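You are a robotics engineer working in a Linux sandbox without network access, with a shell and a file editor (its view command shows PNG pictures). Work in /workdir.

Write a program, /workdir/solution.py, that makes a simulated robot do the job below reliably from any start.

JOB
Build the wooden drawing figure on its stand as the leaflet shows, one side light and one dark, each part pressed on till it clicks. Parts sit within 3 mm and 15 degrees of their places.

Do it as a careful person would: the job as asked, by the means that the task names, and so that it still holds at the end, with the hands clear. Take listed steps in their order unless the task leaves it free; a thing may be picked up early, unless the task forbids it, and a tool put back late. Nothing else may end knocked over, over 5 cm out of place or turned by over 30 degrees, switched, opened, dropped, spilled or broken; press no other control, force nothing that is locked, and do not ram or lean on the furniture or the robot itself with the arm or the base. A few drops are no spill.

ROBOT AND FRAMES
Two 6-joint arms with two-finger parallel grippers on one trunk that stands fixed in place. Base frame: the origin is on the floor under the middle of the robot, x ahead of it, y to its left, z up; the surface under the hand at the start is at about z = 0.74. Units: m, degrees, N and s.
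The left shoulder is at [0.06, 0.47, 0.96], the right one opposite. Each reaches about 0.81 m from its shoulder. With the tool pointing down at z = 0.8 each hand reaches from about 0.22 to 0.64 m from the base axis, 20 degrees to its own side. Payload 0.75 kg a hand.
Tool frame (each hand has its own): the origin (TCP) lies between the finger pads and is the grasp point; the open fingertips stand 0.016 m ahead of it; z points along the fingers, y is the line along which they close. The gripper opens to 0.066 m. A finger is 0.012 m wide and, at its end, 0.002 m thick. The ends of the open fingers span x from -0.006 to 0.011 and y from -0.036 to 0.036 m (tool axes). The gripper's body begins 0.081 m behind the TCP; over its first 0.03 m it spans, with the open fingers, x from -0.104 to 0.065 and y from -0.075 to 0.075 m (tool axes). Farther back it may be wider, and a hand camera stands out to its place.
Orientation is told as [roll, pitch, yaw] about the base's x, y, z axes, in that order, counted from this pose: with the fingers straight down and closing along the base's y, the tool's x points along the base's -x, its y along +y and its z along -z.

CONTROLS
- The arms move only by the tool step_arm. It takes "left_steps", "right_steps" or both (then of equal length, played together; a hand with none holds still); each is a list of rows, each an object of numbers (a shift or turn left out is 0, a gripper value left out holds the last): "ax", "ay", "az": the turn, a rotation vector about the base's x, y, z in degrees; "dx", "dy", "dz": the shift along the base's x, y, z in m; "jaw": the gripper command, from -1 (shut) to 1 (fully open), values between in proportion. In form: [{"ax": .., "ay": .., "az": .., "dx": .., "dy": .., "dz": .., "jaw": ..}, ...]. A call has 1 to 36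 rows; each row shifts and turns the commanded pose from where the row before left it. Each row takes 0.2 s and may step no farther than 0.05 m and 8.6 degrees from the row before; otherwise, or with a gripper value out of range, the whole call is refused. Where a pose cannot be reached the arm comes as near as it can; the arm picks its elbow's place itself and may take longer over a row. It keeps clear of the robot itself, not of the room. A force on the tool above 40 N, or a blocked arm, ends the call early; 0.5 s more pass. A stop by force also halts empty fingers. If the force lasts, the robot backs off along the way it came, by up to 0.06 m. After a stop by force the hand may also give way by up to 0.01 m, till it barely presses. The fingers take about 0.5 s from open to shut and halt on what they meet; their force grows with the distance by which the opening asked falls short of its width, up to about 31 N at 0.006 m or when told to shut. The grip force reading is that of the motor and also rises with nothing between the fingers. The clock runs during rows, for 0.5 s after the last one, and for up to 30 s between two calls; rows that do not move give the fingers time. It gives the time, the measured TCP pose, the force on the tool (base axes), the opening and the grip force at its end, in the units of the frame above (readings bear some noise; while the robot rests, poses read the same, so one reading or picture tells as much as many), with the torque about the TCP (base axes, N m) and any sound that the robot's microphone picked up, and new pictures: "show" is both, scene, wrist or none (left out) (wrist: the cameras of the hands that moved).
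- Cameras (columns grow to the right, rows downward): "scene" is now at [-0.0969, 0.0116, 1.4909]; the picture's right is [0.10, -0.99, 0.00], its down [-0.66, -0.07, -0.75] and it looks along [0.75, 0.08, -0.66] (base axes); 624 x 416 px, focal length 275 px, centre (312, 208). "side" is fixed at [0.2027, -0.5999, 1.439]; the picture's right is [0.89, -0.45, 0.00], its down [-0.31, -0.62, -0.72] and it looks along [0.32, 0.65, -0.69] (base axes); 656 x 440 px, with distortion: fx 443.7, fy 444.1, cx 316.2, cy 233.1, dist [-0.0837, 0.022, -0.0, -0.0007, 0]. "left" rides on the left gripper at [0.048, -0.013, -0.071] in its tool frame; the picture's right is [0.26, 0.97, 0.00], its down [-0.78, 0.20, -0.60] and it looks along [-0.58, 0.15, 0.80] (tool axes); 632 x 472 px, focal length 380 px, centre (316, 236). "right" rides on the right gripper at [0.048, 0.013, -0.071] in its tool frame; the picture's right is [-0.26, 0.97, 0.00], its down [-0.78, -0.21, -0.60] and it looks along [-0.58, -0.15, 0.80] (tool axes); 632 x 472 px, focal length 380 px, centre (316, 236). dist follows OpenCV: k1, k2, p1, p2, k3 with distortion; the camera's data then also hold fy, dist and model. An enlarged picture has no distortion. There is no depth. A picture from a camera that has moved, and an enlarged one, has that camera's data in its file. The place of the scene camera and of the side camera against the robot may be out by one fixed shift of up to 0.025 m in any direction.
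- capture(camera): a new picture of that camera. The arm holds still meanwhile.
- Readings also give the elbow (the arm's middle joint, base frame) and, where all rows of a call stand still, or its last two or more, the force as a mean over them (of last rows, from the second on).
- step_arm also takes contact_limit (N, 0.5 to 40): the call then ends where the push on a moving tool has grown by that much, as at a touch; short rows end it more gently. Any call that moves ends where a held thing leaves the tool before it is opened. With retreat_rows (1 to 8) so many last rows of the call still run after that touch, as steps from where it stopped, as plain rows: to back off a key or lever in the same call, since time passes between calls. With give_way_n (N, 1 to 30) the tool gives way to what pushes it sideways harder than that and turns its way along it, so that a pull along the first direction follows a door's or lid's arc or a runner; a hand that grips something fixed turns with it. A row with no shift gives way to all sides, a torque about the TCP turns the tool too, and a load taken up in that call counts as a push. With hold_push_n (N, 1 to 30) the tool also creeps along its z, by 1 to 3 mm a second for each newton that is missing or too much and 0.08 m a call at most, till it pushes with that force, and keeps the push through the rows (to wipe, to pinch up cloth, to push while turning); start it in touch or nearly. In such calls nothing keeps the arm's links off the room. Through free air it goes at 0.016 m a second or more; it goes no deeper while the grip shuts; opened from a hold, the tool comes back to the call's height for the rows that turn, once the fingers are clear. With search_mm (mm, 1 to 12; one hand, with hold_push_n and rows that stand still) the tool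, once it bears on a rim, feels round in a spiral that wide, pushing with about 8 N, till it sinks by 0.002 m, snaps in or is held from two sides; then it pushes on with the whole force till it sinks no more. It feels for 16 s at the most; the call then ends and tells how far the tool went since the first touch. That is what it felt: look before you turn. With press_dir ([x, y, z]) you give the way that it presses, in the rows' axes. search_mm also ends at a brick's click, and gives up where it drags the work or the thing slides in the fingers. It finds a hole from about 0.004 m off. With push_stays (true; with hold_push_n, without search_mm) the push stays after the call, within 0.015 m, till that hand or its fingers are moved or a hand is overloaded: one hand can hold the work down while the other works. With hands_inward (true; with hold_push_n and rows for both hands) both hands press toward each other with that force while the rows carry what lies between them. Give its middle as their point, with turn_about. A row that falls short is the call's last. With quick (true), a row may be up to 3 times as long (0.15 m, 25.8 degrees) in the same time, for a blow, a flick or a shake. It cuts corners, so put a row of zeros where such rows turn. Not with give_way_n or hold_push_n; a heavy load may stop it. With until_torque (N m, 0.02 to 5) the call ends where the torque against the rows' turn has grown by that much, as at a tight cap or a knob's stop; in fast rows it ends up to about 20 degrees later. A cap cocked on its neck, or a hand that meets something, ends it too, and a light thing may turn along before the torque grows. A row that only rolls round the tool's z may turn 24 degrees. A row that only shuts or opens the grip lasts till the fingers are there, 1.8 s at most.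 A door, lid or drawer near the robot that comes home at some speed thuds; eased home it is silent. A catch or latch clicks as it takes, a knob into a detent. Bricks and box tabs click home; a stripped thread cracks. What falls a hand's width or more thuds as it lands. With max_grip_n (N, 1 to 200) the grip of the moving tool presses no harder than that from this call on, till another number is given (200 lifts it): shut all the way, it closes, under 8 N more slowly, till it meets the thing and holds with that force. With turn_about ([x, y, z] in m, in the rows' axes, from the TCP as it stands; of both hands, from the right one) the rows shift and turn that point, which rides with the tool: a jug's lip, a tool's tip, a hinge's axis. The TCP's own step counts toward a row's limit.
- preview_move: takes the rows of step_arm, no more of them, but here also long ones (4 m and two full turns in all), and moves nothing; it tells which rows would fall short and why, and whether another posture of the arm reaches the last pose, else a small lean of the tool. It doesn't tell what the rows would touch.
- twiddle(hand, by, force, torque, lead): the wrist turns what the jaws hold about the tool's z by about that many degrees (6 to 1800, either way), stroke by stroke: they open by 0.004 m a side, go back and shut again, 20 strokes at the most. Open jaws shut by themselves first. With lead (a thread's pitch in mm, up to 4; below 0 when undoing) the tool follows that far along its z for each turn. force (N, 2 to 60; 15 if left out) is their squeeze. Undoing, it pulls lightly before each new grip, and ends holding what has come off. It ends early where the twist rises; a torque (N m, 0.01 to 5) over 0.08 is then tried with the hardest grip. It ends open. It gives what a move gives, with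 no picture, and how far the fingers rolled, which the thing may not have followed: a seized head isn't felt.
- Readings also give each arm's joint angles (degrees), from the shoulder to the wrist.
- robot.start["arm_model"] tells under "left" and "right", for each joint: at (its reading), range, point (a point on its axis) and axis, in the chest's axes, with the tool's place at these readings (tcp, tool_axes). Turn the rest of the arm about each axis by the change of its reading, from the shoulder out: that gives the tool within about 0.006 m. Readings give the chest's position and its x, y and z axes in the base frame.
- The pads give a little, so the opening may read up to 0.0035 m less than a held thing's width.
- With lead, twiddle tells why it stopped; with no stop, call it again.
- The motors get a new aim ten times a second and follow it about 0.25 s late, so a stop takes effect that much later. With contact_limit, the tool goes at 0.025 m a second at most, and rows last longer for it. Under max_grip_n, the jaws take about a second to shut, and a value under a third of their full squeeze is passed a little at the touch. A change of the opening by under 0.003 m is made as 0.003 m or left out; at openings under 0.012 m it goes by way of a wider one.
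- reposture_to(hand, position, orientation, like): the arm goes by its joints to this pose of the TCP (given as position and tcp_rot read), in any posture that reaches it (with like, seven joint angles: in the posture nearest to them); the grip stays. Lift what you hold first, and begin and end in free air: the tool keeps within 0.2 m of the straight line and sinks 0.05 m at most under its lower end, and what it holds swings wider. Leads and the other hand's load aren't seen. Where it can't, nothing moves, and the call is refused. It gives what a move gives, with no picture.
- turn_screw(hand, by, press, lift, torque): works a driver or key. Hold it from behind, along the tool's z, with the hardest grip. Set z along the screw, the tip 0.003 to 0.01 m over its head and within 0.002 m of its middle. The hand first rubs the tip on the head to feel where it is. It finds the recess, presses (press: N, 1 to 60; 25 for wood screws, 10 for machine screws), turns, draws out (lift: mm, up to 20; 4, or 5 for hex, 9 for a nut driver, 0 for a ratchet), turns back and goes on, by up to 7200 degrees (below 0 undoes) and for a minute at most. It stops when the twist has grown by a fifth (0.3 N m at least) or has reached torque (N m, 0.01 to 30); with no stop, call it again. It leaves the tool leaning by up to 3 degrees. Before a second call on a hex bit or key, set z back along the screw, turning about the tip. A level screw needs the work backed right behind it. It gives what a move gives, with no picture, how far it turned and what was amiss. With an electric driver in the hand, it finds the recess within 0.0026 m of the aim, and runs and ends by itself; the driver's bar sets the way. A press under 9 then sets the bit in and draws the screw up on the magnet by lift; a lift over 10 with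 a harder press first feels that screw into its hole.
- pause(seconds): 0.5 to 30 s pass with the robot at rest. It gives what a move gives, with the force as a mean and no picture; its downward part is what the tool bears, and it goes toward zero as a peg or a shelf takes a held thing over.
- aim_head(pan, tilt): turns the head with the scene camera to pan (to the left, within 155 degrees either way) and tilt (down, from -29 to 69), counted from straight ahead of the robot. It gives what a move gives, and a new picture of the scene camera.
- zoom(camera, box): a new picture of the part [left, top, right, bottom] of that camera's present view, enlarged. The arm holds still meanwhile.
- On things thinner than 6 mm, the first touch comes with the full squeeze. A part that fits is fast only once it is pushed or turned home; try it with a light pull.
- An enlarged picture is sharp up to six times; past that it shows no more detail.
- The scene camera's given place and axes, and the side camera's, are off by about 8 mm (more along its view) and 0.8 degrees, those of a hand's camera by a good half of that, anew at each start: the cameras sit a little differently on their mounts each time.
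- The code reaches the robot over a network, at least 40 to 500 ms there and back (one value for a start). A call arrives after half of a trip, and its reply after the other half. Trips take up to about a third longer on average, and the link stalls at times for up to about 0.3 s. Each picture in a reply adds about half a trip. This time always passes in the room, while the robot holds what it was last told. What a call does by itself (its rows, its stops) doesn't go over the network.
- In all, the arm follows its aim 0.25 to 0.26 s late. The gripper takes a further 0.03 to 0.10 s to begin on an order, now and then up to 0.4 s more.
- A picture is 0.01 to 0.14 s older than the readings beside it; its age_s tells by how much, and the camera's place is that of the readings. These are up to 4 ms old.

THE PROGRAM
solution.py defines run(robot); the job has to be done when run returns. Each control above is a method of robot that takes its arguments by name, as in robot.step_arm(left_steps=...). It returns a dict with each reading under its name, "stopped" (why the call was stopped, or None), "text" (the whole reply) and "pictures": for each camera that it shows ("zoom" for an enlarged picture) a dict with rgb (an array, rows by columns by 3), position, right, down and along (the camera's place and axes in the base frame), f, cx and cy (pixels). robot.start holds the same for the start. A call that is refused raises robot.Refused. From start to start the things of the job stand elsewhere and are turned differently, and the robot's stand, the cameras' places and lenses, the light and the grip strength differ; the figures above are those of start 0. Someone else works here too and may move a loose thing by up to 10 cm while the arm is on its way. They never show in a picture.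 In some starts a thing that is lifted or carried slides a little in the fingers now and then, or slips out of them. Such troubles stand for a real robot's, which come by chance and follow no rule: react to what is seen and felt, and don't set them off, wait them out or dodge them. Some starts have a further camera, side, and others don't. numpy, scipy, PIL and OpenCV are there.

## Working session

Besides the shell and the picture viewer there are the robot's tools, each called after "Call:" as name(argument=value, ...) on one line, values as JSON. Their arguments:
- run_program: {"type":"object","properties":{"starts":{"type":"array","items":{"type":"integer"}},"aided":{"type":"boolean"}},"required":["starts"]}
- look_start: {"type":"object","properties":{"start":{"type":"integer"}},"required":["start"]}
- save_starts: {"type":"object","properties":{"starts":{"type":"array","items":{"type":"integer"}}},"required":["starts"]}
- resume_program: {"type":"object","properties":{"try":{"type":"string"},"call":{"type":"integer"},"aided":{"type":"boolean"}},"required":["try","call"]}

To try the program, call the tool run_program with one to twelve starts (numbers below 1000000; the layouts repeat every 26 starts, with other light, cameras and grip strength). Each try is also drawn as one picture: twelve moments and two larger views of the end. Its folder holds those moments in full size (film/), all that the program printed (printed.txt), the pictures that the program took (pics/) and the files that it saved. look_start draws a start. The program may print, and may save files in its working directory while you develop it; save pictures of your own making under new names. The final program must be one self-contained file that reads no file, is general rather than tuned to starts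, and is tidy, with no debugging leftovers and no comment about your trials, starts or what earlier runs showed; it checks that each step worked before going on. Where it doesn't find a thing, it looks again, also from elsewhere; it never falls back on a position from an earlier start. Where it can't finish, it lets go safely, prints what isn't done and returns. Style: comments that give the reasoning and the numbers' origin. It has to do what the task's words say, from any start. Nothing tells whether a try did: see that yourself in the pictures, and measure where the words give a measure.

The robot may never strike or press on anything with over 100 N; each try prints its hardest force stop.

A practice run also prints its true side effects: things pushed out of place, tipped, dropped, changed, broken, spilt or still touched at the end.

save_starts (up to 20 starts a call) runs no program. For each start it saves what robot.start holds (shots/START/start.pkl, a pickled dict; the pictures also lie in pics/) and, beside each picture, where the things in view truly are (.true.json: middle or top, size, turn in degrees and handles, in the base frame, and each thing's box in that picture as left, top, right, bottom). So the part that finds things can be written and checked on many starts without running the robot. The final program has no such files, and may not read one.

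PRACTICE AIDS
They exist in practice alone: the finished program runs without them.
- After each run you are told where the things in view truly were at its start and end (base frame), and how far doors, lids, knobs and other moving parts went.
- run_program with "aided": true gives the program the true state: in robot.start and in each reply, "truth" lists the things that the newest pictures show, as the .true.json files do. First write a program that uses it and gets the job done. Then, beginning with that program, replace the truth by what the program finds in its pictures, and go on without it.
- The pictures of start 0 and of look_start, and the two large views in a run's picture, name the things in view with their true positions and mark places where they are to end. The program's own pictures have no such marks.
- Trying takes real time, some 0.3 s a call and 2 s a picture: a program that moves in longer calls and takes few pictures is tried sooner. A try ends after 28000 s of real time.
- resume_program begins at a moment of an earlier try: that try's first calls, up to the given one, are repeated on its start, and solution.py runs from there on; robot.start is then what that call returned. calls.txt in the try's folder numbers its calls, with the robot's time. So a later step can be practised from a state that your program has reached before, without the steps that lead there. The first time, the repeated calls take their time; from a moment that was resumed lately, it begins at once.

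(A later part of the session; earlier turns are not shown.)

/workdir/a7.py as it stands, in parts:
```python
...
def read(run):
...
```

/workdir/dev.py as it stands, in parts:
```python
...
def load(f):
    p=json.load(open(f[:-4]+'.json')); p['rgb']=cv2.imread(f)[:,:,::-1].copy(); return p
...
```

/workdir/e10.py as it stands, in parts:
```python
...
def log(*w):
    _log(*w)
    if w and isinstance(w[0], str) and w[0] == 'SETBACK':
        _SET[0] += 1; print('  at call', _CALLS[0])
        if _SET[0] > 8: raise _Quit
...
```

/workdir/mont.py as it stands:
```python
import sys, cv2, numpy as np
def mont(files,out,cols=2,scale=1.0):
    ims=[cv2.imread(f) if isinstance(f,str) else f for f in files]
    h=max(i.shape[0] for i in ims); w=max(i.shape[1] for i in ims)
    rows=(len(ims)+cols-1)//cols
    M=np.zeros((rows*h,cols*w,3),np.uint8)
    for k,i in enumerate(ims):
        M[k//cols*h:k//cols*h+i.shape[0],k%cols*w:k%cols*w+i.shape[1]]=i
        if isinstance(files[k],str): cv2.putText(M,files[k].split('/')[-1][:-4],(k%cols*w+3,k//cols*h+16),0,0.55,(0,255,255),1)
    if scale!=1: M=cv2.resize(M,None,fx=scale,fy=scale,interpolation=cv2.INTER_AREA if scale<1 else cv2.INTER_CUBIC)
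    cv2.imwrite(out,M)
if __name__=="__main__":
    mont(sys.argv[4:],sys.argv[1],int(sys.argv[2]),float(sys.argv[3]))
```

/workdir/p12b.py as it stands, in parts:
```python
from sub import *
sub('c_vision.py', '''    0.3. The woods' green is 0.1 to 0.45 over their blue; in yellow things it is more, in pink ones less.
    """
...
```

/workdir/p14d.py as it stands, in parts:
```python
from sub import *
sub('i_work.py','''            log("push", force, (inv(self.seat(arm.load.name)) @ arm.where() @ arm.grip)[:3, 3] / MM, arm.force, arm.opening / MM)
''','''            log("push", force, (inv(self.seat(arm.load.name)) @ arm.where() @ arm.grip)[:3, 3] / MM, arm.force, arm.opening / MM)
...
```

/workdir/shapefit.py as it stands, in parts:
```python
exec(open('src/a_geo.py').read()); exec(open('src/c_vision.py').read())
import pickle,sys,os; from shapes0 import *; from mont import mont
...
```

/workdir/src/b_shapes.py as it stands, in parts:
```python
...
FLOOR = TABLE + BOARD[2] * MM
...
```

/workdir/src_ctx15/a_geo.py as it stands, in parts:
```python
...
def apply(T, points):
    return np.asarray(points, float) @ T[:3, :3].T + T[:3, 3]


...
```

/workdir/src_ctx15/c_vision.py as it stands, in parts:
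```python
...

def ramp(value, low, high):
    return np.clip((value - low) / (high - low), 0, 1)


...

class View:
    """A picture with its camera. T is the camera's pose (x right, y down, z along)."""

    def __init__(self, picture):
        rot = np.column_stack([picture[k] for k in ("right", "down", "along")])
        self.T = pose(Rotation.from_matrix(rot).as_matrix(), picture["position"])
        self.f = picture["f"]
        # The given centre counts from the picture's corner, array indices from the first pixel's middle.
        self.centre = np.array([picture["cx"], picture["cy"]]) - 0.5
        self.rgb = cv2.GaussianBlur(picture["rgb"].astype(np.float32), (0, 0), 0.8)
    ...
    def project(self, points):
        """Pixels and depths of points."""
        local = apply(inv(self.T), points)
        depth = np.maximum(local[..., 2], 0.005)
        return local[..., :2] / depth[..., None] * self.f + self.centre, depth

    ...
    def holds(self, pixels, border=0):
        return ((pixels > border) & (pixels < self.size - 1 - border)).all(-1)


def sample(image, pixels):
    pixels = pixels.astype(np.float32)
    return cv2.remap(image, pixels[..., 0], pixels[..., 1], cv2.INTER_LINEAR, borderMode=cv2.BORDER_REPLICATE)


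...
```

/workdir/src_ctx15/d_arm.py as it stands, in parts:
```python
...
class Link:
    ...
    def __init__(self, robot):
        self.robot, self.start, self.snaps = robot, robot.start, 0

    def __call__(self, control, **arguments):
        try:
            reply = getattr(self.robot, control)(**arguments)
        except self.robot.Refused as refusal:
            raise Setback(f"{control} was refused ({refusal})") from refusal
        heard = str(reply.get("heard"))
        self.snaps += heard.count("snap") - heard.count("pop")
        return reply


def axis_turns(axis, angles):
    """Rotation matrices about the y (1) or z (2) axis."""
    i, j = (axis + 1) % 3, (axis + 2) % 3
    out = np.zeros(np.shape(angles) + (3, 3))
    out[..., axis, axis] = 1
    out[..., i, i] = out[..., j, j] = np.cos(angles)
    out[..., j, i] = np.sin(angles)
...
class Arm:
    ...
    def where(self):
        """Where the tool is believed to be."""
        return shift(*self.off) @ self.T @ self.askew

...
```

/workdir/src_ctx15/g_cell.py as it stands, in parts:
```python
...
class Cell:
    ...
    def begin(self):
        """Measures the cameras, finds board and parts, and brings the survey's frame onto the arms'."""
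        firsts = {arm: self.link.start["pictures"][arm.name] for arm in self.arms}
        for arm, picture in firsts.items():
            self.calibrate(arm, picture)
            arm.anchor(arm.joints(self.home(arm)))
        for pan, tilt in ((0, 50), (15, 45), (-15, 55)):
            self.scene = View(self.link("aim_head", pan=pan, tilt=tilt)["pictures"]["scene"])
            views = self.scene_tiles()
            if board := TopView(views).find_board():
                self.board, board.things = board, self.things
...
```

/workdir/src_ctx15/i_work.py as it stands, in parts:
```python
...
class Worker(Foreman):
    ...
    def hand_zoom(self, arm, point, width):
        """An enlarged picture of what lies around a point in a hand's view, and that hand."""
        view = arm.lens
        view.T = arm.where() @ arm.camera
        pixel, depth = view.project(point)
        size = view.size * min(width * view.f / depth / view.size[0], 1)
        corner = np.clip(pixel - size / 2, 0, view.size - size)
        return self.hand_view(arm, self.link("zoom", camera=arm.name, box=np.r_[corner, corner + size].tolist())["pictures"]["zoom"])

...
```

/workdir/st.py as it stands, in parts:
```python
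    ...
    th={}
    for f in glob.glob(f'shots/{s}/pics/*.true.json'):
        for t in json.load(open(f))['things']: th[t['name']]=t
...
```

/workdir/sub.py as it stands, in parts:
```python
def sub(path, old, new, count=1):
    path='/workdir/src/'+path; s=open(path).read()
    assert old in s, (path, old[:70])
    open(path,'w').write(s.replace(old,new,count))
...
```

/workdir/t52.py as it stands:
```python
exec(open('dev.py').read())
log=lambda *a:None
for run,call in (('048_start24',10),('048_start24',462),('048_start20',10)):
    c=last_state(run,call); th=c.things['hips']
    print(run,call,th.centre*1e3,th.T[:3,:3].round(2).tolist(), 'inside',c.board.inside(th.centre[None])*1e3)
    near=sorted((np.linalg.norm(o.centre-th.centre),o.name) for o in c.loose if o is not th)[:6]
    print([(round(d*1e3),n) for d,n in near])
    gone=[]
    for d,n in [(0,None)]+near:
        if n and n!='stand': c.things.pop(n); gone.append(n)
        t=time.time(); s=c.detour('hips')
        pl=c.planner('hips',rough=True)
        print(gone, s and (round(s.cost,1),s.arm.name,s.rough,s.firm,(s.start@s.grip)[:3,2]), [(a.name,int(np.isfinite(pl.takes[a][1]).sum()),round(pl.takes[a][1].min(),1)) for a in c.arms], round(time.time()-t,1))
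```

View /workdir/v/a.png

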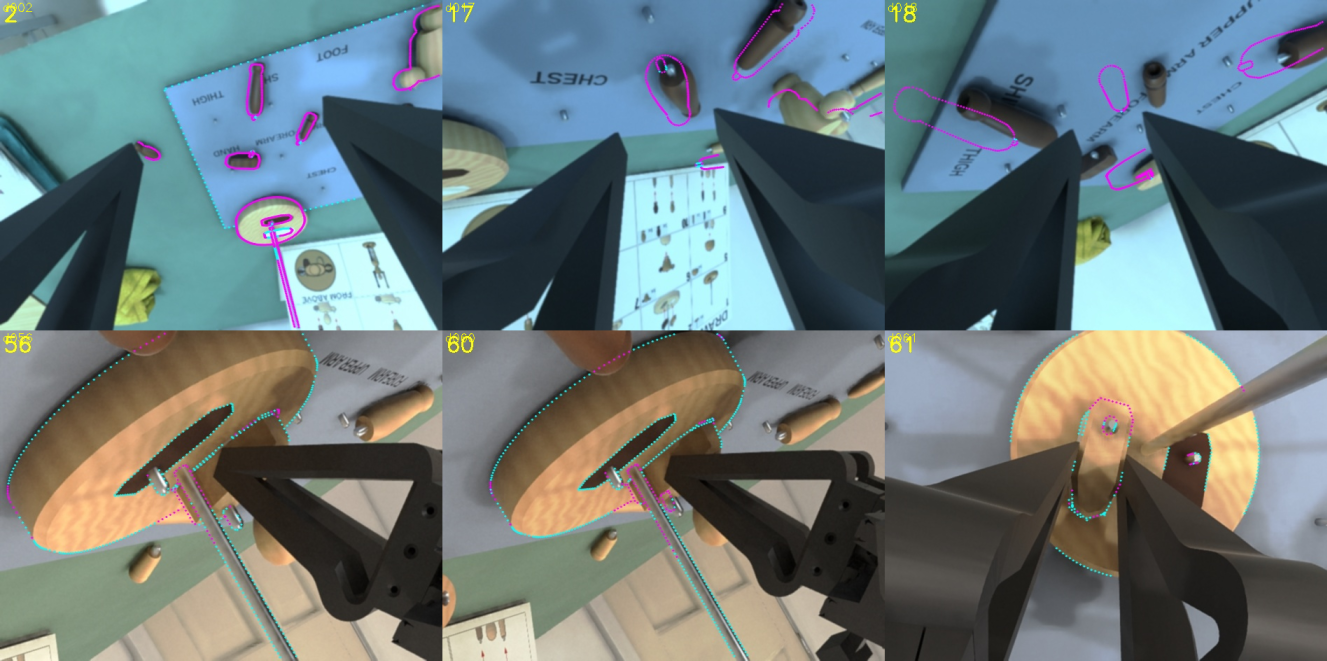

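```bash
cd /workdir && ls shots | tr '\n' ' '; ls shots/0 shots/0/pics; cat shots/0/pics/*right*.true.json | head -c 900; echo; ls runs/048_start106/pics | head -8; sed -n 1,215p src/e_survey.py
```

```text
0 1 10 11 12 13 14 15 16 17 18 19 2 26 27 28 29 3 30 31 32 33 34 35 36 37 38 39 4 40 41 42 43 44 45 5 6 7 8 9 shots/0:
pics
start.pkl

shots/0/pics:
000_left.json
000_left.png
000_left.true.json
000_right.json
000_right.png
000_right.true.json
000_scene.json
000_scene.png
000_scene.true.json
000_side.json
000_side.png
000_side.true.json
{"time_s": 0.0, "things": [{"name": "weighted figure stand", "centre": [0.429, 0.042, 0.83], "size": [0.11, 0.11, 0.162], "yaw": -4.0, "tilt": 0, "foot_top_z": [0.749, 0.911], "box": [416, 103, 532, 209]}, {"name": "light foot", "centre": [0.331, 0.053, 0.758], "size": [0.018, 0.044, 0.024], "yaw": 141.0, "tilt": 90, "foot_top_z": [0.748, 0.767], "box": [465, 29, 507, 85]}, {"name": "light shin", "centre": [0.421, 0.201, 0.757], "size": [0.018, 0.018, 0.064], "yaw": 92.0, "tilt": 87, "foot_top_z": [0.745, 0.77], "box": [629, 118, 632, 135]}, {"name": "light thigh", "centre": [0.516, 0.306, 0.759], "size": [0.022, 0.022, 0.07], "yaw": -137.0, "tilt": 86, "foot_top_z": [0.743, 0.775]}, {"name": "dark foot", "centre": [0.402, -0.054, 0.758], "size": [0.018, 0.044, 0.024], "yaw": -41.0, "tilt": 90, "foot_top_z": [0.748, 0.767], "box": [354, 136, 383, 179]}, {"name": "dark shin", "centre": [0
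000_left.json
000_left.png
000_right.json
000_right.png
000_scene.json
000_scene.png
000_side.json
000_side.png
# ---------------------------------------------------------------------------
# Finding things on the table
# ---------------------------------------------------------------------------

# The part of the table that is searched (x and y ranges): all that the arms can reach.
AREA = np.array([[0.20, 0.80], [-0.56, 0.56]])
# How far a part's axis tilts from the upright when it lies; this follows from its taper.
LYING = {"shin": 87, "thigh": 86, "upper arm": 93, "forearm": 92, "hand": 98, "hips": 100, "chest": 86, "head": 78}
ROUND = ("shin", "thigh", "upper arm", "forearm", "head")
# Parts in plain view reach a merit of 1.6 to 1.8, look-alikes up to 1.4.
CONVINCING = 1.5
LIMBS = ("shin", "thigh", "upper arm", "forearm", "hand")


def grounded(name, way):
    """A part's pose when it is turned this way, with its middle over the origin and its lowest point level with it."""
    thing = Thing(name, None)
    way = way @ shift(*-thing.middle)
    return shift(0, 0, -apply(way, thing.points)[:, 2].min()) @ way


def rests(name):
    """The ways in which a part can rest. Upright is the last."""
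    kind = kind_of(name)
    ways = [rx(LYING[kind] * DEG)] if kind in LYING else [ry(np.pi / 2), ry(-np.pi / 2)] if kind == "foot" else []
    if kind == "chest":
        ways.append(ways[0] @ rz(np.pi))
    return [grounded(name, way) for way in ways + [np.eye(4)]]


RESTS = {name: rests(name) for name in SHAPES}


@functools.cache
def symmetries(name):
    """The turns that leave a part looking the same."""
    kind = kind_of(name)
    step = 10 if kind in ROUND else 180 if kind in ("hips", "hand") else 360
    return np.array([rz(a * DEG) for a in range(0, 360, step)])


def lean(thing):
    """The turn (a rotation vector) that would lay a thing as it rests on a flat floor."""
    ups = (np.array(RESTS[thing.name])[:, None] @ symmetries(thing.name))[..., 2, :3].reshape(-1, 3)
    return swing(thing.T[:3, :3] @ ups[(ups @ thing.T[2, :3]).argmax()], UP)


def facets(thing):
    """The poses near its own in which a thing may rest. An oval doesn't lie flat, but rolled by 8.2 degrees either way."""
    flat = turn(lean(thing), thing.centre) @ thing.T
    return [flat @ rz(roll * DEG) for roll in ((-8.2, 8.2) if kind_of(thing.name) in OVAL and flat[2, 2] < 0.8 else (0,))]


class Board(Thing):
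    """The board that the kit lies on. Its frame is at the middle of its top."""

    def __init__(self, T):
        across, along, thick = np.divide(BOARD, (2, 2, 1))
        super().__init__("board", T, [box((-across, across), (-along, along), (-thick, 0), "board")])
        self.things = {}

    def inside(self, points):
        """How far points lie within its edges."""
        return (np.multiply(BOARD[:2], MM / 2) - np.abs(apply(inv(self.T), points)[..., :2])).min(-1)

    def floor(self, points):
        """The height of what lies under points. The step is spread over 8 mm, as places are no surer."""
        return TABLE + (FLOOR - TABLE) * ramp(self.inside(points), -1 * MM, 7 * MM)

    def raised(self, points):
        """How much the stand's base adds to the floor under points."""
        if "stand" not in self.things:
            return 0
        height, radius = np.multiply(PROFILES["stand"][-1], MM)
        return height * (np.linalg.norm((points - self.things["stand"].T[:3, 3])[..., :2], axis=-1) < radius)

    def tipped(self, thing):
        """A flat thing's pose; and, if it lies across the edge, the pose that it has when tipped onto the table."""
        inside = self.inside(apply(thing.T, thing.points))
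        if inside.min() > -10 * MM or inside.max() < -4 * MM:
            return [thing.T]
        inward = unit(self.inside(thing.centre + np.eye(3) * MM) - self.inside(thing.centre))
        slope = np.arcsin(min(BOARD[2] * MM / (-inside.min() - 3 * MM), 0.45))
        return [thing.T, turn(np.cross(inward, UP) * slope, thing.centre) @ thing.T]

    def bear(self, thing, eye):
        """Slides a thing along the line of sight till it rests on table, board or stand.

        A picture hardly tells its distance, nor a small part's lean of a few degrees.
        """
        slight = (2.5 if thing.name == "stand" else 6) * DEG
        thing.T = next((T for T in facets(thing) if gap(T, thing.T)[1] < slight), thing.T)
        way, base = unit(thing.centre - eye), self.raised(thing.centre) * (thing.name != "stand")
        for _ in range(3):
            points = apply(thing.T, thing.points)
            high = (points[:, 2] - self.floor(points)).min() - base
            thing.T = shift(*(way / -way[2] if way[2] < -0.4 else -UP) * high * 0.9) @ thing.T


def lying_slack(thing, shifts=4.0, turns=10.0):
    """A loose thing may be off in the table's plane; it may also lean on a pin or the board's edge."""
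    return Slack([thing], shift(*thing.centre), (shifts, shifts, 0.4), (turns / 2, turns / 2, turns))


def tell_facet(view, thing, screens):
    """Lays an oval on the facet that fits its outline better. Fitted freely, it tends to stay halfway."""
    guesses = [Thing(thing.name, T) for T in facets(thing)]
    for guess in guesses:
        fit([view], [guess], [Slack([guess], shift(*guess.centre), (2, 2, 1), (0.5, 0.5, 4))], (2, 1.5, 1, 1), screens)
    best = max(guesses, key=lambda guess: guess.score + 0.03 * (gap(guess.T, thing.T)[1] < 5 * DEG))
    if best.score > thing.score - 0.05:
        thing.T, thing.score = best.T, best.score


def tell_roll(views, part, screens):
    """Finds a flat part's turn about its own axis. Only its width tells that, and a fit follows it by a few degrees only.

    Two turns give each width, so the nearer one is preferred.
    """
    guesses = [Thing(part.name, part.T @ rz(roll * DEG)) for roll in (0, 12, -12, 24, -24)]
    for guess in guesses:
        fit(views, [guess], [Slack([guess], guess.T, 1.5, (3, 3, 4))], (2, 1.5, 1, 0.7), screens)
    rolls = [rotvec(inv(part.T) @ guess.T)[2] for guess in guesses]
    score, roll = max(zip([guess.score - 0.25 * abs(roll) for guess, roll in zip(guesses, rolls)], rolls))
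    log("roll", *[guess.score for guess in guesses], roll / DEG)
    if score > 0.5:
        part.T = part.T @ rz(roll)


def tell_shoulders(view, chest, screens):
    """Turns the chest round if its dark shoulder is the paler one; its outline is the same either way.

    Like spots on both shoulders are compared: light wood is paler by 0.4 to 1 (log). A shadow may
    mislead one view, so views add up.
    """
    ways = unit(unit(view.T[:3, 3] - chest.centre) + RANDOM.uniform(-0.7, 0.7, (200, 3)))
    points = (apply(chest.T, np.multiply([(-SHOULDERS, 0, 52), (SHOULDERS, 0, 52)], MM))[:, None] + 11.5 * MM * ways).reshape(-1, 3)
    pixels = view.project(points)[0]
    clear = view.holds(pixels, 2) & (sample(view.wood, pixels[None])[0] > 0.5)
    for hull in [Hull(view, thing, piece) for thing in [chest, *screens] for piece in thing.pieces]:
        if hull.shows:
            clear &= ~((hull.outside(pixels) < 0) & hull.hides(points))
    light, dark = np.log(sample(view.rgb, pixels.reshape(2, -1, 2))[..., 1] + 8)
    pairs = clear.reshape(2, -1).all(0)
    if pairs.sum() > 15:
        chest.contrast += np.median((light - dark)[pairs])
        log("shoulders", pairs.sum(), np.median((light - dark)[pairs]), chest.contrast)
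    if chest.contrast < 0:
        chest.T, chest.contrast = chest.T @ rz(np.pi), -chest.contrast


def neutral(rgb):
    """The colour that grey would have among these pixels, at the brightness of table and board.

    Against green, the table's red and blue are -0.12 and -0.15 (log), the board's -0.02 and 0.07.
    """
    tints = np.log((rgb + 8) / (rgb[:, 1:2] + 8))
    cast = tints - np.where(tints[:, 2:] > -0.04, (-0.02, 0, 0.07), (-0.12, 0, -0.15))
    plain = np.abs(cast).max(1) < 0.11
    if plain.sum() < 500:
        return np.median(rgb[:, 1])
    return np.median(rgb[plain, 1]) * np.exp(np.median(cast[plain], 0))


class TopView:
    """Pictures from one standpoint, laid onto the table's plane at 1 mm a pixel (rows: x, columns: y)."""

    def __init__(self, views, screens=()):
        self.views, self.screens, self.eye = views, screens, views[0].T[:3, 3]
        xs, ys = (np.arange(low, high, MM) for low, high in AREA)
        self.grid = np.stack([*np.meshgrid(xs, ys, indexing="ij"), np.full((len(xs), len(ys)), FLOOR)], -1)
        self.rgb = np.zeros(self.grid.shape, np.float32)
        self.wood = np.zeros(self.grid.shape[:2], np.float32)
        self.seen = np.zeros(self.grid.shape[:2], bool)
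        for view in views:
            pixels, depth = view.project(self.grid)
            hidden = painted([view.project(apply(screen.T, piece.points))[0] for screen in screens for piece in screen.pieces],
                             view.wood.shape)
            free = sample(cv2.dilate(hidden, np.ones((7, 7))), pixels) == 0
            # Rays flatter than 22 degrees smear what stands on the table over what lies behind it.
            shown = free & view.holds(pixels, 1) & (depth > 0.02) & (unit(self.eye - self.grid)[..., 2] > np.sin(22 * DEG))
            if not shown.any():
                continue
            rgb, wood = sample(view.rgb, pixels)[shown], sample(view.wood, pixels)[shown]
            self.rgb[shown] = rgb / neutral(rgb)
            self.wood[shown] = wood
            self.seen |= shown
        pale = ramp(self.rgb[..., 0], 0.9, 1.15)
        self.light, self.dark = self.wood * (0.5 + 0.5 * pale), self.wood * (1 - 0.9 * pale)

    def cells(self, points):
        """Where points show in the top view (column, row)."""
        drop = np.maximum(self.eye[2] - points[..., 2:], 0.01)
        flat = self.eye[:2] + (points[..., :2] - self.eye[:2]) * (self.eye[2] - FLOOR) / drop
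        return np.clip((flat - AREA[:, 0]) / MM, -5000, 5000)[..., ::-1].astype(np.float32)

    def cover(self, thing, stuffs=("light", "dark", "black")):
        """The mask of what a thing covers."""
        return painted([self.cells(apply(thing.T, piece.points)) for piece in thing.pieces if piece.stuff in stuffs],
                       self.wood.shape)

    def shade(self, name):
        """The map of a part's wood. The other wood counts a little: light parts have shaded rims."""
        return self.wood if name in ("stand", "chest") else self.dark if "dark" in name else self.light

    def likeness(self, thing):
        """How much more of its wood lies within a thing's outline than in a ring around it."""
        clouds = [self.cells(apply(thing.T, piece.points)) for piece in thing.pieces if piece.stuff != "metal"]
        corner, size = window(np.vstack(clouds), 6)
        weights = stamp(painted([cloud - corner for cloud in clouds], size[::-1]), 9)
        return (cut(self.shade(thing.name), corner, size) * weights).sum()

    def find_board(self):
        r, g, b = np.moveaxis(np.log(self.rgb + 0.05), -1, 0)
        blue = cv2.morphologyEx(((b > g - 0.03) & (b > r + 0.02) & self.seen).astype(np.uint8), cv2.MORPH_OPEN, np.ones((9, 9)))
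```

Call:
save_starts(starts=[106,20,21,22,23,24,25,200,201,202,203,204,205,206,207,208,209,210,211,212])

```text
shots/106: start.pkl, pics/000_scene.true.json, pics/000_right.true.json, pics/000_left.true.json, pics/000_side.true.json
shots/20: start.pkl, pics/000_scene.true.json, pics/000_right.true.json, pics/000_left.true.json, pics/000_side.true.json
shots/21: start.pkl, pics/000_scene.true.json, pics/000_right.true.json, pics/000_left.true.json, pics/000_side.true.json
shots/22: start.pkl, pics/000_scene.true.json, pics/000_right.true.json, pics/000_left.true.json, pics/000_side.true.json
shots/23: start.pkl, pics/000_scene.true.json, pics/000_right.true.json, pics/000_left.true.json, pics/000_side.true.json
shots/24: start.pkl, pics/000_scene.true.json, pics/000_right.true.json, pics/000_left.true.json, pics/000_side.true.json
shots/25: start.pkl, pics/000_scene.true.json, pics/000_right.true.json, pics/000_left.true.json, pics/000_side.true.json
shots/200: start.pkl, pics/000_scene.true.json, pics/000_right.true.json, pics/000_left.true.json, pics/000_side.true.json
shots/201: start.pkl, pics/000_scene.true.json, pics/000_right.true.json, pics/000_left.true.json, pics/000_side.true.json
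shots/202: start.pkl, pics/000_scene.true.json, pics/000_right.true.json, pics/000_left.true.json, pics/000_side.true.json
shots/203: start.pkl, pics/000_scene.true.json, pics/000_right.true.json, pics/000_left.true.json, pics/000_side.true.json
shots/204: start.pkl, pics/000_scene.true.json, pics/000_right.true.json, pics/000_left.true.json, pics/000_side.true.json
shots/205: start.pkl, pics/000_scene.true.json, pics/000_right.true.json, pics/000_left.true.json, pics/000_side.true.json
shots/206: start.pkl, pics/000_scene.true.json, pics/000_right.true.json, pics/000_left.true.json, pics/000_side.true.json
shots/207: start.pkl, pics/000_scene.true.json, pics/000_right.true.json, pics/000_left.true.json, pics/000_side.true.json
shots/208: start.pkl, pics/000_scene.true.json, pics/000_right.true.json, pics/000_left.true.json, pics/000_side.true.json
shots/209: start.pkl, pics/000_scene.true.json, pics/000_right.true.json, pics/000_left.true.json, pics/000_side.true.json
shots/210: start.pkl, pics/000_scene.true.json, pics/000_right.true.json, pics/000_left.true.json, pics/000_side.true.json
shots/211: start.pkl, pics/000_scene.true.json, pics/000_right.true.json, pics/000_left.true.json, pics/000_side.true.json
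shots/212: start.pkl, pics/000_scene.true.json, pics/000_right.true.json, pics/000_left.true.json, pics/000_side.true.json
```

```bash
cd /workdir && sed -n 215,275p src/e_survey.py; cat > t53.py <<'E'
exec(open('dev.py').read())
rows=[]
files=sorted(glob.glob('shots/*/pics/000_*.true.json'))
for f in files:
    cam=f.split('_')[-1].split('.')[0]
    if cam=='side': continue
    th=json.load(open(f))['things']; s=int(f.split('/')[1])
    alls=[t for g in glob.glob(os.path.dirname(f)+'/*.true.json') for t in json.load(open(g))['things']]
    b=[t for t in alls if 'board' in t['name']]
    if not b: continue
    b=b[0]; p=load(f.replace('.true.json','.png')); v=View(p)
    x,y=np.meshgrid(np.linspace(-.11,.11,40),np.linspace(-.28,.28,80))
    P=np.column_stack([x.ravel()+b['centre'][0],y.ravel()+b['centre'][1],np.full(x.size,FLOOR)])
    px,d=v.project(P); ok=v.holds(px,2)&(d>.02)
    c=sample(v.rgb,px[ok][None])[0] if ok.any() else np.zeros((0,3))
    c=c[c[:,1]>max(60,np.percentile(c[:,1],70)*.7)] if len(c) else c
    if len(c)<100: print(s,cam,'few'); continue
    t=np.median(np.log((c+8)/(c[:,1:2]+8)),0)
    rows.append((s,cam,t[0],t[2],np.median(c[:,1]),len(c)))
for cam in ('scene','left','right'):
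    a=np.array([r[2:] for r in rows if r[1]==cam]); print(cam,len(a)); print(np.percentile(np.c_[a,a[:,1]-a[:,0]],[0,5,25,50,75,95,100],axis=0))
print(sorted([(round(float(r[3]-r[2]),2),r[0],r[1],round(float(r[2]),2),round(float(r[3]),2)) for r in rows])[-12:])
print(sorted([(round(float(r[3]-r[2]),2),r[0],r[1],round(float(r[2]),2),round(float(r[3]),2)) for r in rows])[:8])
E
OMP_NUM_THREADS=1 python3 t53.py
```

```text
        blue = cv2.morphologyEx(((b > g - 0.03) & (b > r + 0.02) & self.seen).astype(np.uint8), cv2.MORPH_OPEN, np.ones((9, 9)))
        blue = cv2.resize(blue.astype(np.float32), None, fx=0.25, fy=0.25, interpolation=cv2.INTER_AREA) - 0.4
        found = []
        for yaw in np.arange(-30, 31, 2) * DEG:
            corners = apply(rz(yaw), np.multiply([(-1, -1, 0), (-1, 1, 0), (1, 1, 0), (1, -1, 0)], BOARD) / 8)[:, 1::-1]
            mask = np.zeros((201, 201), np.float32)
            cv2.fillConvexPoly(mask, np.round(corners + 100).astype(np.int32), 1)
            _, best, _, (column, row) = cv2.minMaxLoc(cv2.matchTemplate(np.pad(blue, 100), mask, cv2.TM_CCORR))
            found.append((best / mask.sum(), yaw, self.grid[4 * row + 2, 4 * column + 2]))
        best, yaw, middle = max(found, key=lambda entry: entry[0])
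        return Board(shift(*middle) @ rz(yaw)) if best > 0.2 else None

    def clutter(self, board, things):
        """Points on what is neither table, board nor part. White beyond the board is the standing leaflet."""
        r, g, b = np.moveaxis(np.log(self.rgb + 0.05), -1, 0)
        other = self.seen & ((g < r + 0.03) | (g > 0.4)) & (board.inside(self.grid) < -0.01)
        local = apply(inv(board.T), self.grid)
        for thing in things:
            other &= cv2.dilate(self.cover(thing), np.ones((13, 13))) == 0
        white = other & (g > 0.3) & (np.abs(r - b) < 0.3) & (local[..., 0] > 0.15) & (np.abs(local[..., 1]) < 0.42)
        points = []
        for mask, grow, heights in ((other, 35, (0.015, 0.035)), (white, 11, np.arange(0, 0.28, 0.015))):
            mask = cv2.morphologyEx(cv2.morphologyEx(mask.astype(np.uint8), cv2.MORPH_CLOSE, np.ones((5, 5))),
                                    cv2.MORPH_OPEN, np.ones((grow, grow)))[::12, ::12]
            if grow == 11:
                mask = mask & (np.cumsum(mask, 0) == 1)
            # The leaflet leans back by about a quarter of its height.
            points += [self.grid[::12, ::12][mask > 0] + (0.25 * height * (grow == 11), 0, height) for height in heights]
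        return np.vstack(points)

    def guesses(self, name, board, blob):
        """The best poses of a part within a blob (left, top, width, height, area), by masks at 2 mm a pixel."""
        middle = self.grid[blob[1] + blob[3] // 2, blob[0] + blob[2] // 2].copy()
        middle[2] = board.floor(middle)
        solid = [piece.points for piece in SHAPES[name] if piece.stuff in ("light", "dark")]
        found = []
        for way in RESTS[name]:
            yaws = np.arange(0, 360, 360 if upright_round(name, way) else 12) * DEG
            clouds = [self.cells(apply(way, points) @ axis_turns(2, -yaws) + middle) / 2 for points in solid]
            corner, size = window(np.concatenate(clouds, 1).reshape(-1, 2), 3)
            room = np.maximum(blob[2:4] // 2 - size // 3, 8) + size
            start = (blob[:2] + blob[2:4] // 2) // 2 - room // 2
            shade = cv2.resize(cut(self.shade(name), 2 * start, 2 * room), tuple(room), interpolation=cv2.INTER_AREA)
            tried = []
            for k, yaw in enumerate(yaws):
                mask = painted([cloud[k] - corner for cloud in clouds], size[::-1])
                if 4 * mask.sum() > 2.2 * blob[4]:
                    continue
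                _, best, _, at = cv2.minMaxLoc(cv2.matchTemplate(shade, stamp(mask, 5), cv2.TM_CCORR))
                tried.append((best, yaw, middle + np.r_[(start + at - corner)[::-1] * 2 * MM, 0]))
            # A part looks much alike from several sides: keep the best pose of each quarter turn.
            while tried:
                best, yaw, at = max(tried, key=lambda entry: entry[0])
                found.append((best, name, at, shift(*at) @ rz(yaw) @ way))
                tried = [entry for entry in tried if np.cos(entry[1] - yaw) < 0.3]
        return [entry for entry in found if entry[0] > 0.3]

    def turn_stand(self, stand):
        """Turns the stand so that its prints lie on the palest and the darkest patch."""
        spots = np.array([(x, y, 18) for x in (-LEGS, LEGS) for y in range(-28, 10, 4)]) * MM

scene 0Traceback (most recent call last):
  File "/workdir/t53.py", line 21, in <module>
    a=np.array([r[2:] for r in rows if r[1]==cam]); print(cam,len(a)); print(np.percentile(np.c_[a,a[:,1]-a[:,0]],[0,5,25,50,75,95,100],axis=0))
                                                                                                   ~^^^^^
IndexError: too many indices for array: array is 1-dimensional, but 2 were indexed
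```

```bash
cd /workdir && sed -i "s/th=c.things\['hips'\]/th=c.things['hips']; c.chosen_site=c.chosen_site if c.chosen_site is not None else c.choose_site()/" t52.py && OMP_NUM_THREADS=1 python3 t52.py
```

```text
048_start24 10 [656.7   44.69 756.14] [[-0.9, -0.2, -0.39], [-0.42, 0.1, 0.9], [-0.14, 0.97, -0.17]] inside [-37.33]
[(117, 'head'), (132, 'light thigh'), (152, 'light hand'), (230, 'dark foot'), (252, 'dark hand'), (264, 'light forearm')]
[] None [('left', 0, np.float64(inf)), ('right', 0, np.float64(inf))] 4.7
['head'] None [('left', 0, np.float64(inf)), ('right', 0, np.float64(inf))] 3.7
['head', 'light thigh'] None [('left', 0, np.float64(inf)), ('right', 0, np.float64(inf))] 3.6
['head', 'light thigh', 'light hand'] None [('left', 0, np.float64(inf)), ('right', 0, np.float64(inf))] 3.9
['head', 'light thigh', 'light hand', 'dark foot'] None [('left', 0, np.float64(inf)), ('right', 0, np.float64(inf))] 4.0
['head', 'light thigh', 'light hand', 'dark foot', 'dark hand'] None [('left', 0, np.float64(inf)), ('right', 0, np.float64(inf))] 4.3
['head', 'light thigh', 'light hand', 'dark foot', 'dark hand', 'light forearm'] None [('left', 0, np.float64(inf)), ('right', 0, np.float64(inf))] 5.4
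048_start24 462 [655.06  42.46 756.14] [[-0.91, -0.2, -0.36], [-0.38, 0.11, 0.92], [-0.14, 0.97, -0.17]] inside [-36.05]
[(120, 'head'), (248, 'dark hand'), (266, 'light forearm'), (288, 'light hand'), (294, 'chest'), (304, 'light upper arm')]
[] None [('left', 0, np.float64(inf)), ('right', 0, np.float64(inf))] 4.5
['head'] None [('left', 0, np.float64(inf)), ('right', 0, np.float64(inf))] 3.9
['head', 'dark hand'] None [('left', 0, np.float64(inf)), ('right', 0, np.float64(inf))] 3.6
['head', 'dark hand', 'light forearm'] None [('left', 0, np.float64(inf)), ('right', 0, np.float64(inf))] 3.8
['head', 'dark hand', 'light forearm', 'light hand'] None [('left', 0, np.float64(inf)), ('right', 0, np.float64(inf))] 4.5
['head', 'dark hand', 'light forearm', 'light hand', 'chest'] None [('left', 0, np.float64(inf)), ('right', 0, np.float64(inf))] 4.4
['head', 'dark hand', 'light forearm', 'light hand', 'chest', 'light upper arm'] None [('left', 0, np.float64(inf)), ('right', 0, np.float64(inf))] 3.6
048_start20 10 [634.95 -14.37 758.48] [[0.05, 0.63, 0.77], [1.0, -0.07, -0.01], [0.04, 0.77, -0.63]] inside [-16.23]
[(141, 'light upper arm'), (169, 'dark forearm'), (181, 'dark upper arm'), (238, 'light forearm'), (246, 'dark foot'), (265, 'head')]
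[] None [('left', 0, np.float64(inf)), ('right', 0, np.float64(inf))] 4.1
['light upper arm'] None [('left', 0, np.float64(inf)), ('right', 0, np.float64(inf))] 4.2
['light upper arm', 'dark forearm'] None [('left', 0, np.float64(inf)), ('right', 0, np.float64(inf))] 4.6
['light upper arm', 'dark forearm', 'dark upper arm'] None [('left', 0, np.float64(inf)), ('right', 0, np.float64(inf))] 5.3
['light upper arm', 'dark forearm', 'dark upper arm', 'light forearm'] None [('left', 0, np.float64(inf)), ('right', 0, np.float64(inf))] 5.8
['light upper arm', 'dark forearm', 'dark upper arm', 'light forearm', 'dark foot'] None [('left', 0, np.float64(inf)), ('right', 0, np.float64(inf))] 5.2
['light upper arm', 'dark forearm', 'dark upper arm', 'light forearm', 'dark foot', 'head'] None [('left', 0, np.float64(inf)), ('right', 0, np.float64(inf))] 4.5
```

```bash
cd /workdir && cat > t53.py <<'E'
exec(open('dev.py').read())
rows=[];done=set()
for d in sorted(glob.glob('runs/0[234]*_start*'),reverse=True):
    s=int(d.split('start')[1])
    if s in done or not os.path.exists(d+'/d001.pkl') or not os.path.exists(d+'/pics/000_scene.png'): continue
    try: calls,T,things,screens=pickle.load(open(d+'/d001.pkl','rb'))
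    except Exception: continue
    B=dict(things).get('board')
    if B is None or calls>15: continue
    done.add(s)
    x,y=np.meshgrid(np.linspace(-.11,.11,40),np.linspace(-.28,.28,80))
    P=apply(B,np.column_stack([x.ravel(),y.ravel(),0*x.ravel()]))
    for cam in ('scene','left','right'):
        v=View(load(d+f'/pics/000_{cam}.png'))
        px,dd=v.project(P); ok=v.holds(px,2)&(dd>.02)
        c=sample(v.rgb,px[ok][None])[0] if ok.any() else np.zeros((0,3))
        c=c[c[:,1]>max(60,np.percentile(c[:,1],70)*.7)] if len(c) else c
        if len(c)<100: print(s,cam,'few'); continue
        t=np.median(np.log((c+8)/(c[:,1:2]+8)),0)
        rows.append((s,cam,t[0],t[2],np.median(c[:,1]),len(c)))
for cam in ('scene','left','right'):
    a=np.array([r[2:] for r in rows if r[1]==cam]); print(cam,len(a)); print(np.percentile(np.c_[a,a[:,1]-a[:,0]],[0,5,25,50,75,95,100],axis=0))
print(sorted([(round(float(r[3]-r[2]),2),r[0],r[1],round(float(r[2]),2),round(float(r[3]),2)) for r in rows])[-12:])
print(sorted([(round(float(r[3]-r[2]),2),r[0],r[1],round(float(r[2]),2),round(float(r[3]),2)) for r in rows])[:8])
E
OMP_NUM_THREADS=1 python3 t53.py; grep -n "View(" src/*.py | grep -v TopView | cut -c1-170
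```

```text
scene 58
[[  -0.07   -0.    107.41 2796.     -0.03]
 [  -0.05    0.02  111.63 2844.2    -0.  ]
 [  -0.03    0.04  118.81 2925.      0.05]
 [  -0.01    0.06  123.78 2970.5     0.07]
 [  -0.      0.07  131.74 2993.      0.09]
 [   0.02    0.09  141.49 3033.75    0.13]
 [   0.06    0.11  156.9  3062.      0.17]]
left 58
[[  -0.1     0.02  114.6   576.     -0.01]
 [  -0.06    0.03  122.11  683.4     0.01]
 [  -0.04    0.05  136.87 1087.5     0.06]
 [  -0.02    0.07  144.11 1360.5     0.09]
 [  -0.01    0.08  157.37 1571.      0.12]
 [   0.02    0.11  175.23 1790.35    0.17]
 [   0.06    0.13  180.34 2131.      0.22]]
right 58
[[  -0.34    0.01   79.24  804.     -0.  ]
 [  -0.04    0.03  118.64 1133.      0.02]
 [  -0.03    0.04  129.36 1457.      0.05]
 [  -0.02    0.06  139.55 1607.5     0.07]
 [  -0.      0.07  145.   1726.      0.1 ]
 [   0.02    0.11  161.12 1920.8     0.15]
 [   0.03    0.23  167.37 2094.      0.58]]
[(0.14, 90, 'left', -0.06, 0.08), (0.15, 89, 'left', -0.03, 0.11), (0.16, 19, 'scene', -0.04, 0.11), (0.16, 24, 'left', -0.05, 0.11), (0.16, 69, 'left', -0.07, 0.08), (0.17, 10, 'scene', -0.07, 0.1), (0.17, 11, 'left', -0.06, 0.12), (0.17, 54, 'right', -0.06, 0.11), (0.18, 30, 'left', -0.05, 0.13), (0.19, 18, 'right', -0.08, 0.11), (0.22, 28, 'left', -0.1, 0.13), (0.58, 106, 'right', -0.34, 0.23)]
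[(-0.03, 18, 'scene', 0.06, 0.03), (-0.02, 108, 'scene', 0.02, -0.0), (-0.01, 4, 'left', 0.06, 0.05), (-0.01, 60, 'left', 0.04, 0.03), (-0.01, 61, 'left', 0.04, 0.03), (-0.01, 68, 'scene', 0.03, 0.02), (-0.0, 3, 'right', 0.02, 0.01), (0.0, 9, 'scene', 0.01, 0.01)]
src/d_arm.py:61:        self.lens = View(link.start["pictures"][name])
src/g_cell.py:88:        view = View(picture)
src/g_cell.py:98:        view = View(self.link("zoom", camera="scene", box=[float(edge) for edge in box])["pictures"]["zoom"])
src/g_cell.py:131:            self.scene = View(self.link("aim_head", pan=pan, tilt=tilt)["pictures"]["scene"])
src/g_cell.py:293:        view = View(picture or self.link("capture", camera=arm.name)["pictures"][arm.name])
```

```bash
cd /workdir && python3 - <<'E'
from sub import *
# colour cast
sub('c_vision.py','''class View:
    """A picture with its camera.''','''def cast_of(rgb):
    """A camera's colour cast (log, against green), from a picture with both table and board in it; 0 if it is slight."""
    rgb = cv2.blur(rgb.astype(np.float32), (5, 5)).reshape(-1, 3)
    rgb = rgb[(rgb[:, 1] > 55) & (rgb.max(1) < 245)]
    tints, casts = np.log((rgb + 8) / (rgb[:, 1:2] + 8)), np.linspace(-0.6, 0.6, 121)
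    counts = [np.histogram2d(*(tints - tint)[:, ::2].T, len(casts), [(-0.605, 0.605)] * 2)[0] for tint in (TABLE_TINT, BOARD_TINT)]
    fits = np.prod([cv2.GaussianBlur(count, (0, 0), 2) for count in counts], axis=0)
    red, blue = casts[list(np.unravel_index(fits.argmax(), fits.shape))]
    return np.array([red, 0, blue]) * (fits.max() > 1 and abs(red - blue) + abs(red + blue) / 2 > 0.14)


def balanced(picture, cast):
    """A picture without its cast. What is overexposed stays so."""
    rgb = picture["rgb"]
    return dict(picture, rgb=np.where(rgb > 250, rgb, np.minimum(rgb * np.exp(-cast), 255)))


class View:
    """A picture with its camera.''')
sub('c_vision.py','''def ramp(value''','''# Red, green and blue against green (log) in white light.
TABLE_TINT, BOARD_TINT = (-0.12, 0, -0.15), (-0.02, 0, 0.07)


def ramp(value''')
sub('e_survey.py','''    """The colour that grey would have among these pixels, at the brightness of table and board.

    Against green, the table's red and blue are -0.12 and -0.15 (log), the board's -0.02 and 0.07.
    """
''','''    """The colour that grey would have among these pixels, at the brightness of table and board."""
''')
sub('e_survey.py','(-0.02, 0, 0.07), (-0.12, 0, -0.15))','BOARD_TINT, TABLE_TINT)')
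sub('d_arm.py','''        self.robot, self.start, self.snaps = robot, robot.start, 0
''','''        self.robot, self.start, self.snaps = robot, robot.start, 0
        self.casts = {name: cast_of(picture["rgb"]) for name, picture in robot.start["pictures"].items()}
''')
sub('d_arm.py','''        return reply


def axis_turns''','''        return reply

    def picture(self, camera, box=None):
        """A new picture; with a box, that part of it enlarged."""
        reply = self("capture", camera=camera) if box is None else self("zoom", camera=camera, box=[float(edge) for edge in box])
        return balanced(reply["pictures"][camera if box is None else "zoom"], self.casts[camera])


def axis_turns''')
sub('g_cell.py','''View(self.link("zoom", camera="scene", box=[float(edge) for edge in box])["pictures"]["zoom"])''','''View(self.link.picture("scene", box))''')
sub('g_cell.py','''self.link("capture", camera=arm.name)["pictures"][arm.name])''','''self.link.picture(arm.name))''')
sub('g_cell.py','''{arm: self.link.start["pictures"][arm.name] for arm in self.arms}''','''{arm: balanced(self.link.start["pictures"][arm.name], self.link.casts[arm.name]) for arm in self.arms}''')
sub('i_work.py','''self.link("zoom", camera=arm.name, box=np.r_[corner, corner + size].tolist())["pictures"]["zoom"])''','''self.link.picture(arm.name, np.r_[corner, corner + size]))''')
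E
cat > t54.py <<'E'
src=open('src/c_vision.py').read()
exec(open('dev.py').read())
exec(src[src.index('def cast_of'):src.index('def balanced')].replace('cast_of','raw_cast').replace(' * (fits.max() > 1 and abs(red - blue) + abs(red + blue) / 2 > 0.14)',', fits.max()'))
rows=[];done=set()
for d in sorted(glob.glob('runs/0[234]*_start*'),reverse=True)+glob.glob('shots/*'):
    s=int(d.split('start')[-1].split('/')[-1])
    if s in done or not os.path.exists(d+'/pics/000_scene.png'): continue
    done.add(s); B=None
    try:
        calls,T,things,screens=pickle.load(open(d+'/d001.pkl','rb')); B=dict(things).get('board') if calls<=15 else None
    except Exception: pass
    for cam in ('scene','left','right'):
        p=load(d+f'/pics/000_{cam}.png'); c,m=raw_cast(p['rgb']); t=np.full(3,np.nan)
        if B is not None:
            x,y=np.meshgrid(np.linspace(-.11,.11,40),np.linspace(-.28,.28,80)); v=View(p)
            px,dd=v.project(apply(B,np.column_stack([x.ravel(),y.ravel(),0*x.ravel()]))); ok=v.holds(px,2)&(dd>.02)
            k=sample(v.rgb,px[ok][None])[0]; k=k[k[:,1]>max(60,np.percentile(k[:,1],70)*.7)]
            t=np.median(np.log((k+8)/(k[:,1:2]+8)),0)-BOARD_TINT
        rows.append((s,cam,c,t,m))
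        if cast_of(p['rgb']).any() or np.abs(c-t).max()>.04: print(s,cam,c,t,int(m),cast_of(p['rgb']).any())
print(len(rows),np.nanpercentile([r[2]-r[3] for r in rows],[0,5,50,95,100],axis=0),np.percentile([r[4] for r in rows],[0,5,50]))
E
OMP_NUM_THREADS=1 python3 t54.py
```

```text
106 right [-0.32  0.    0.17] [-0.32  0.    0.16] 5095555 True
18 scene [ 0.08  0.   -0.04] [ 0.08  0.   -0.04] 424477 True
28 left [-0.08  0.    0.06] [-0.08  0.    0.06] 5179097 True
4 left [ 0.09  0.   -0.03] [ 0.08  0.   -0.02] 1693933 True
264 [[-0.01  0.   -0.03]
 [-0.01  0.   -0.01]
 [-0.    0.    0.  ]
 [ 0.01  0.    0.01]
 [ 0.01  0.    0.02]] [  62818.81  102410.58 3592834.48]
```

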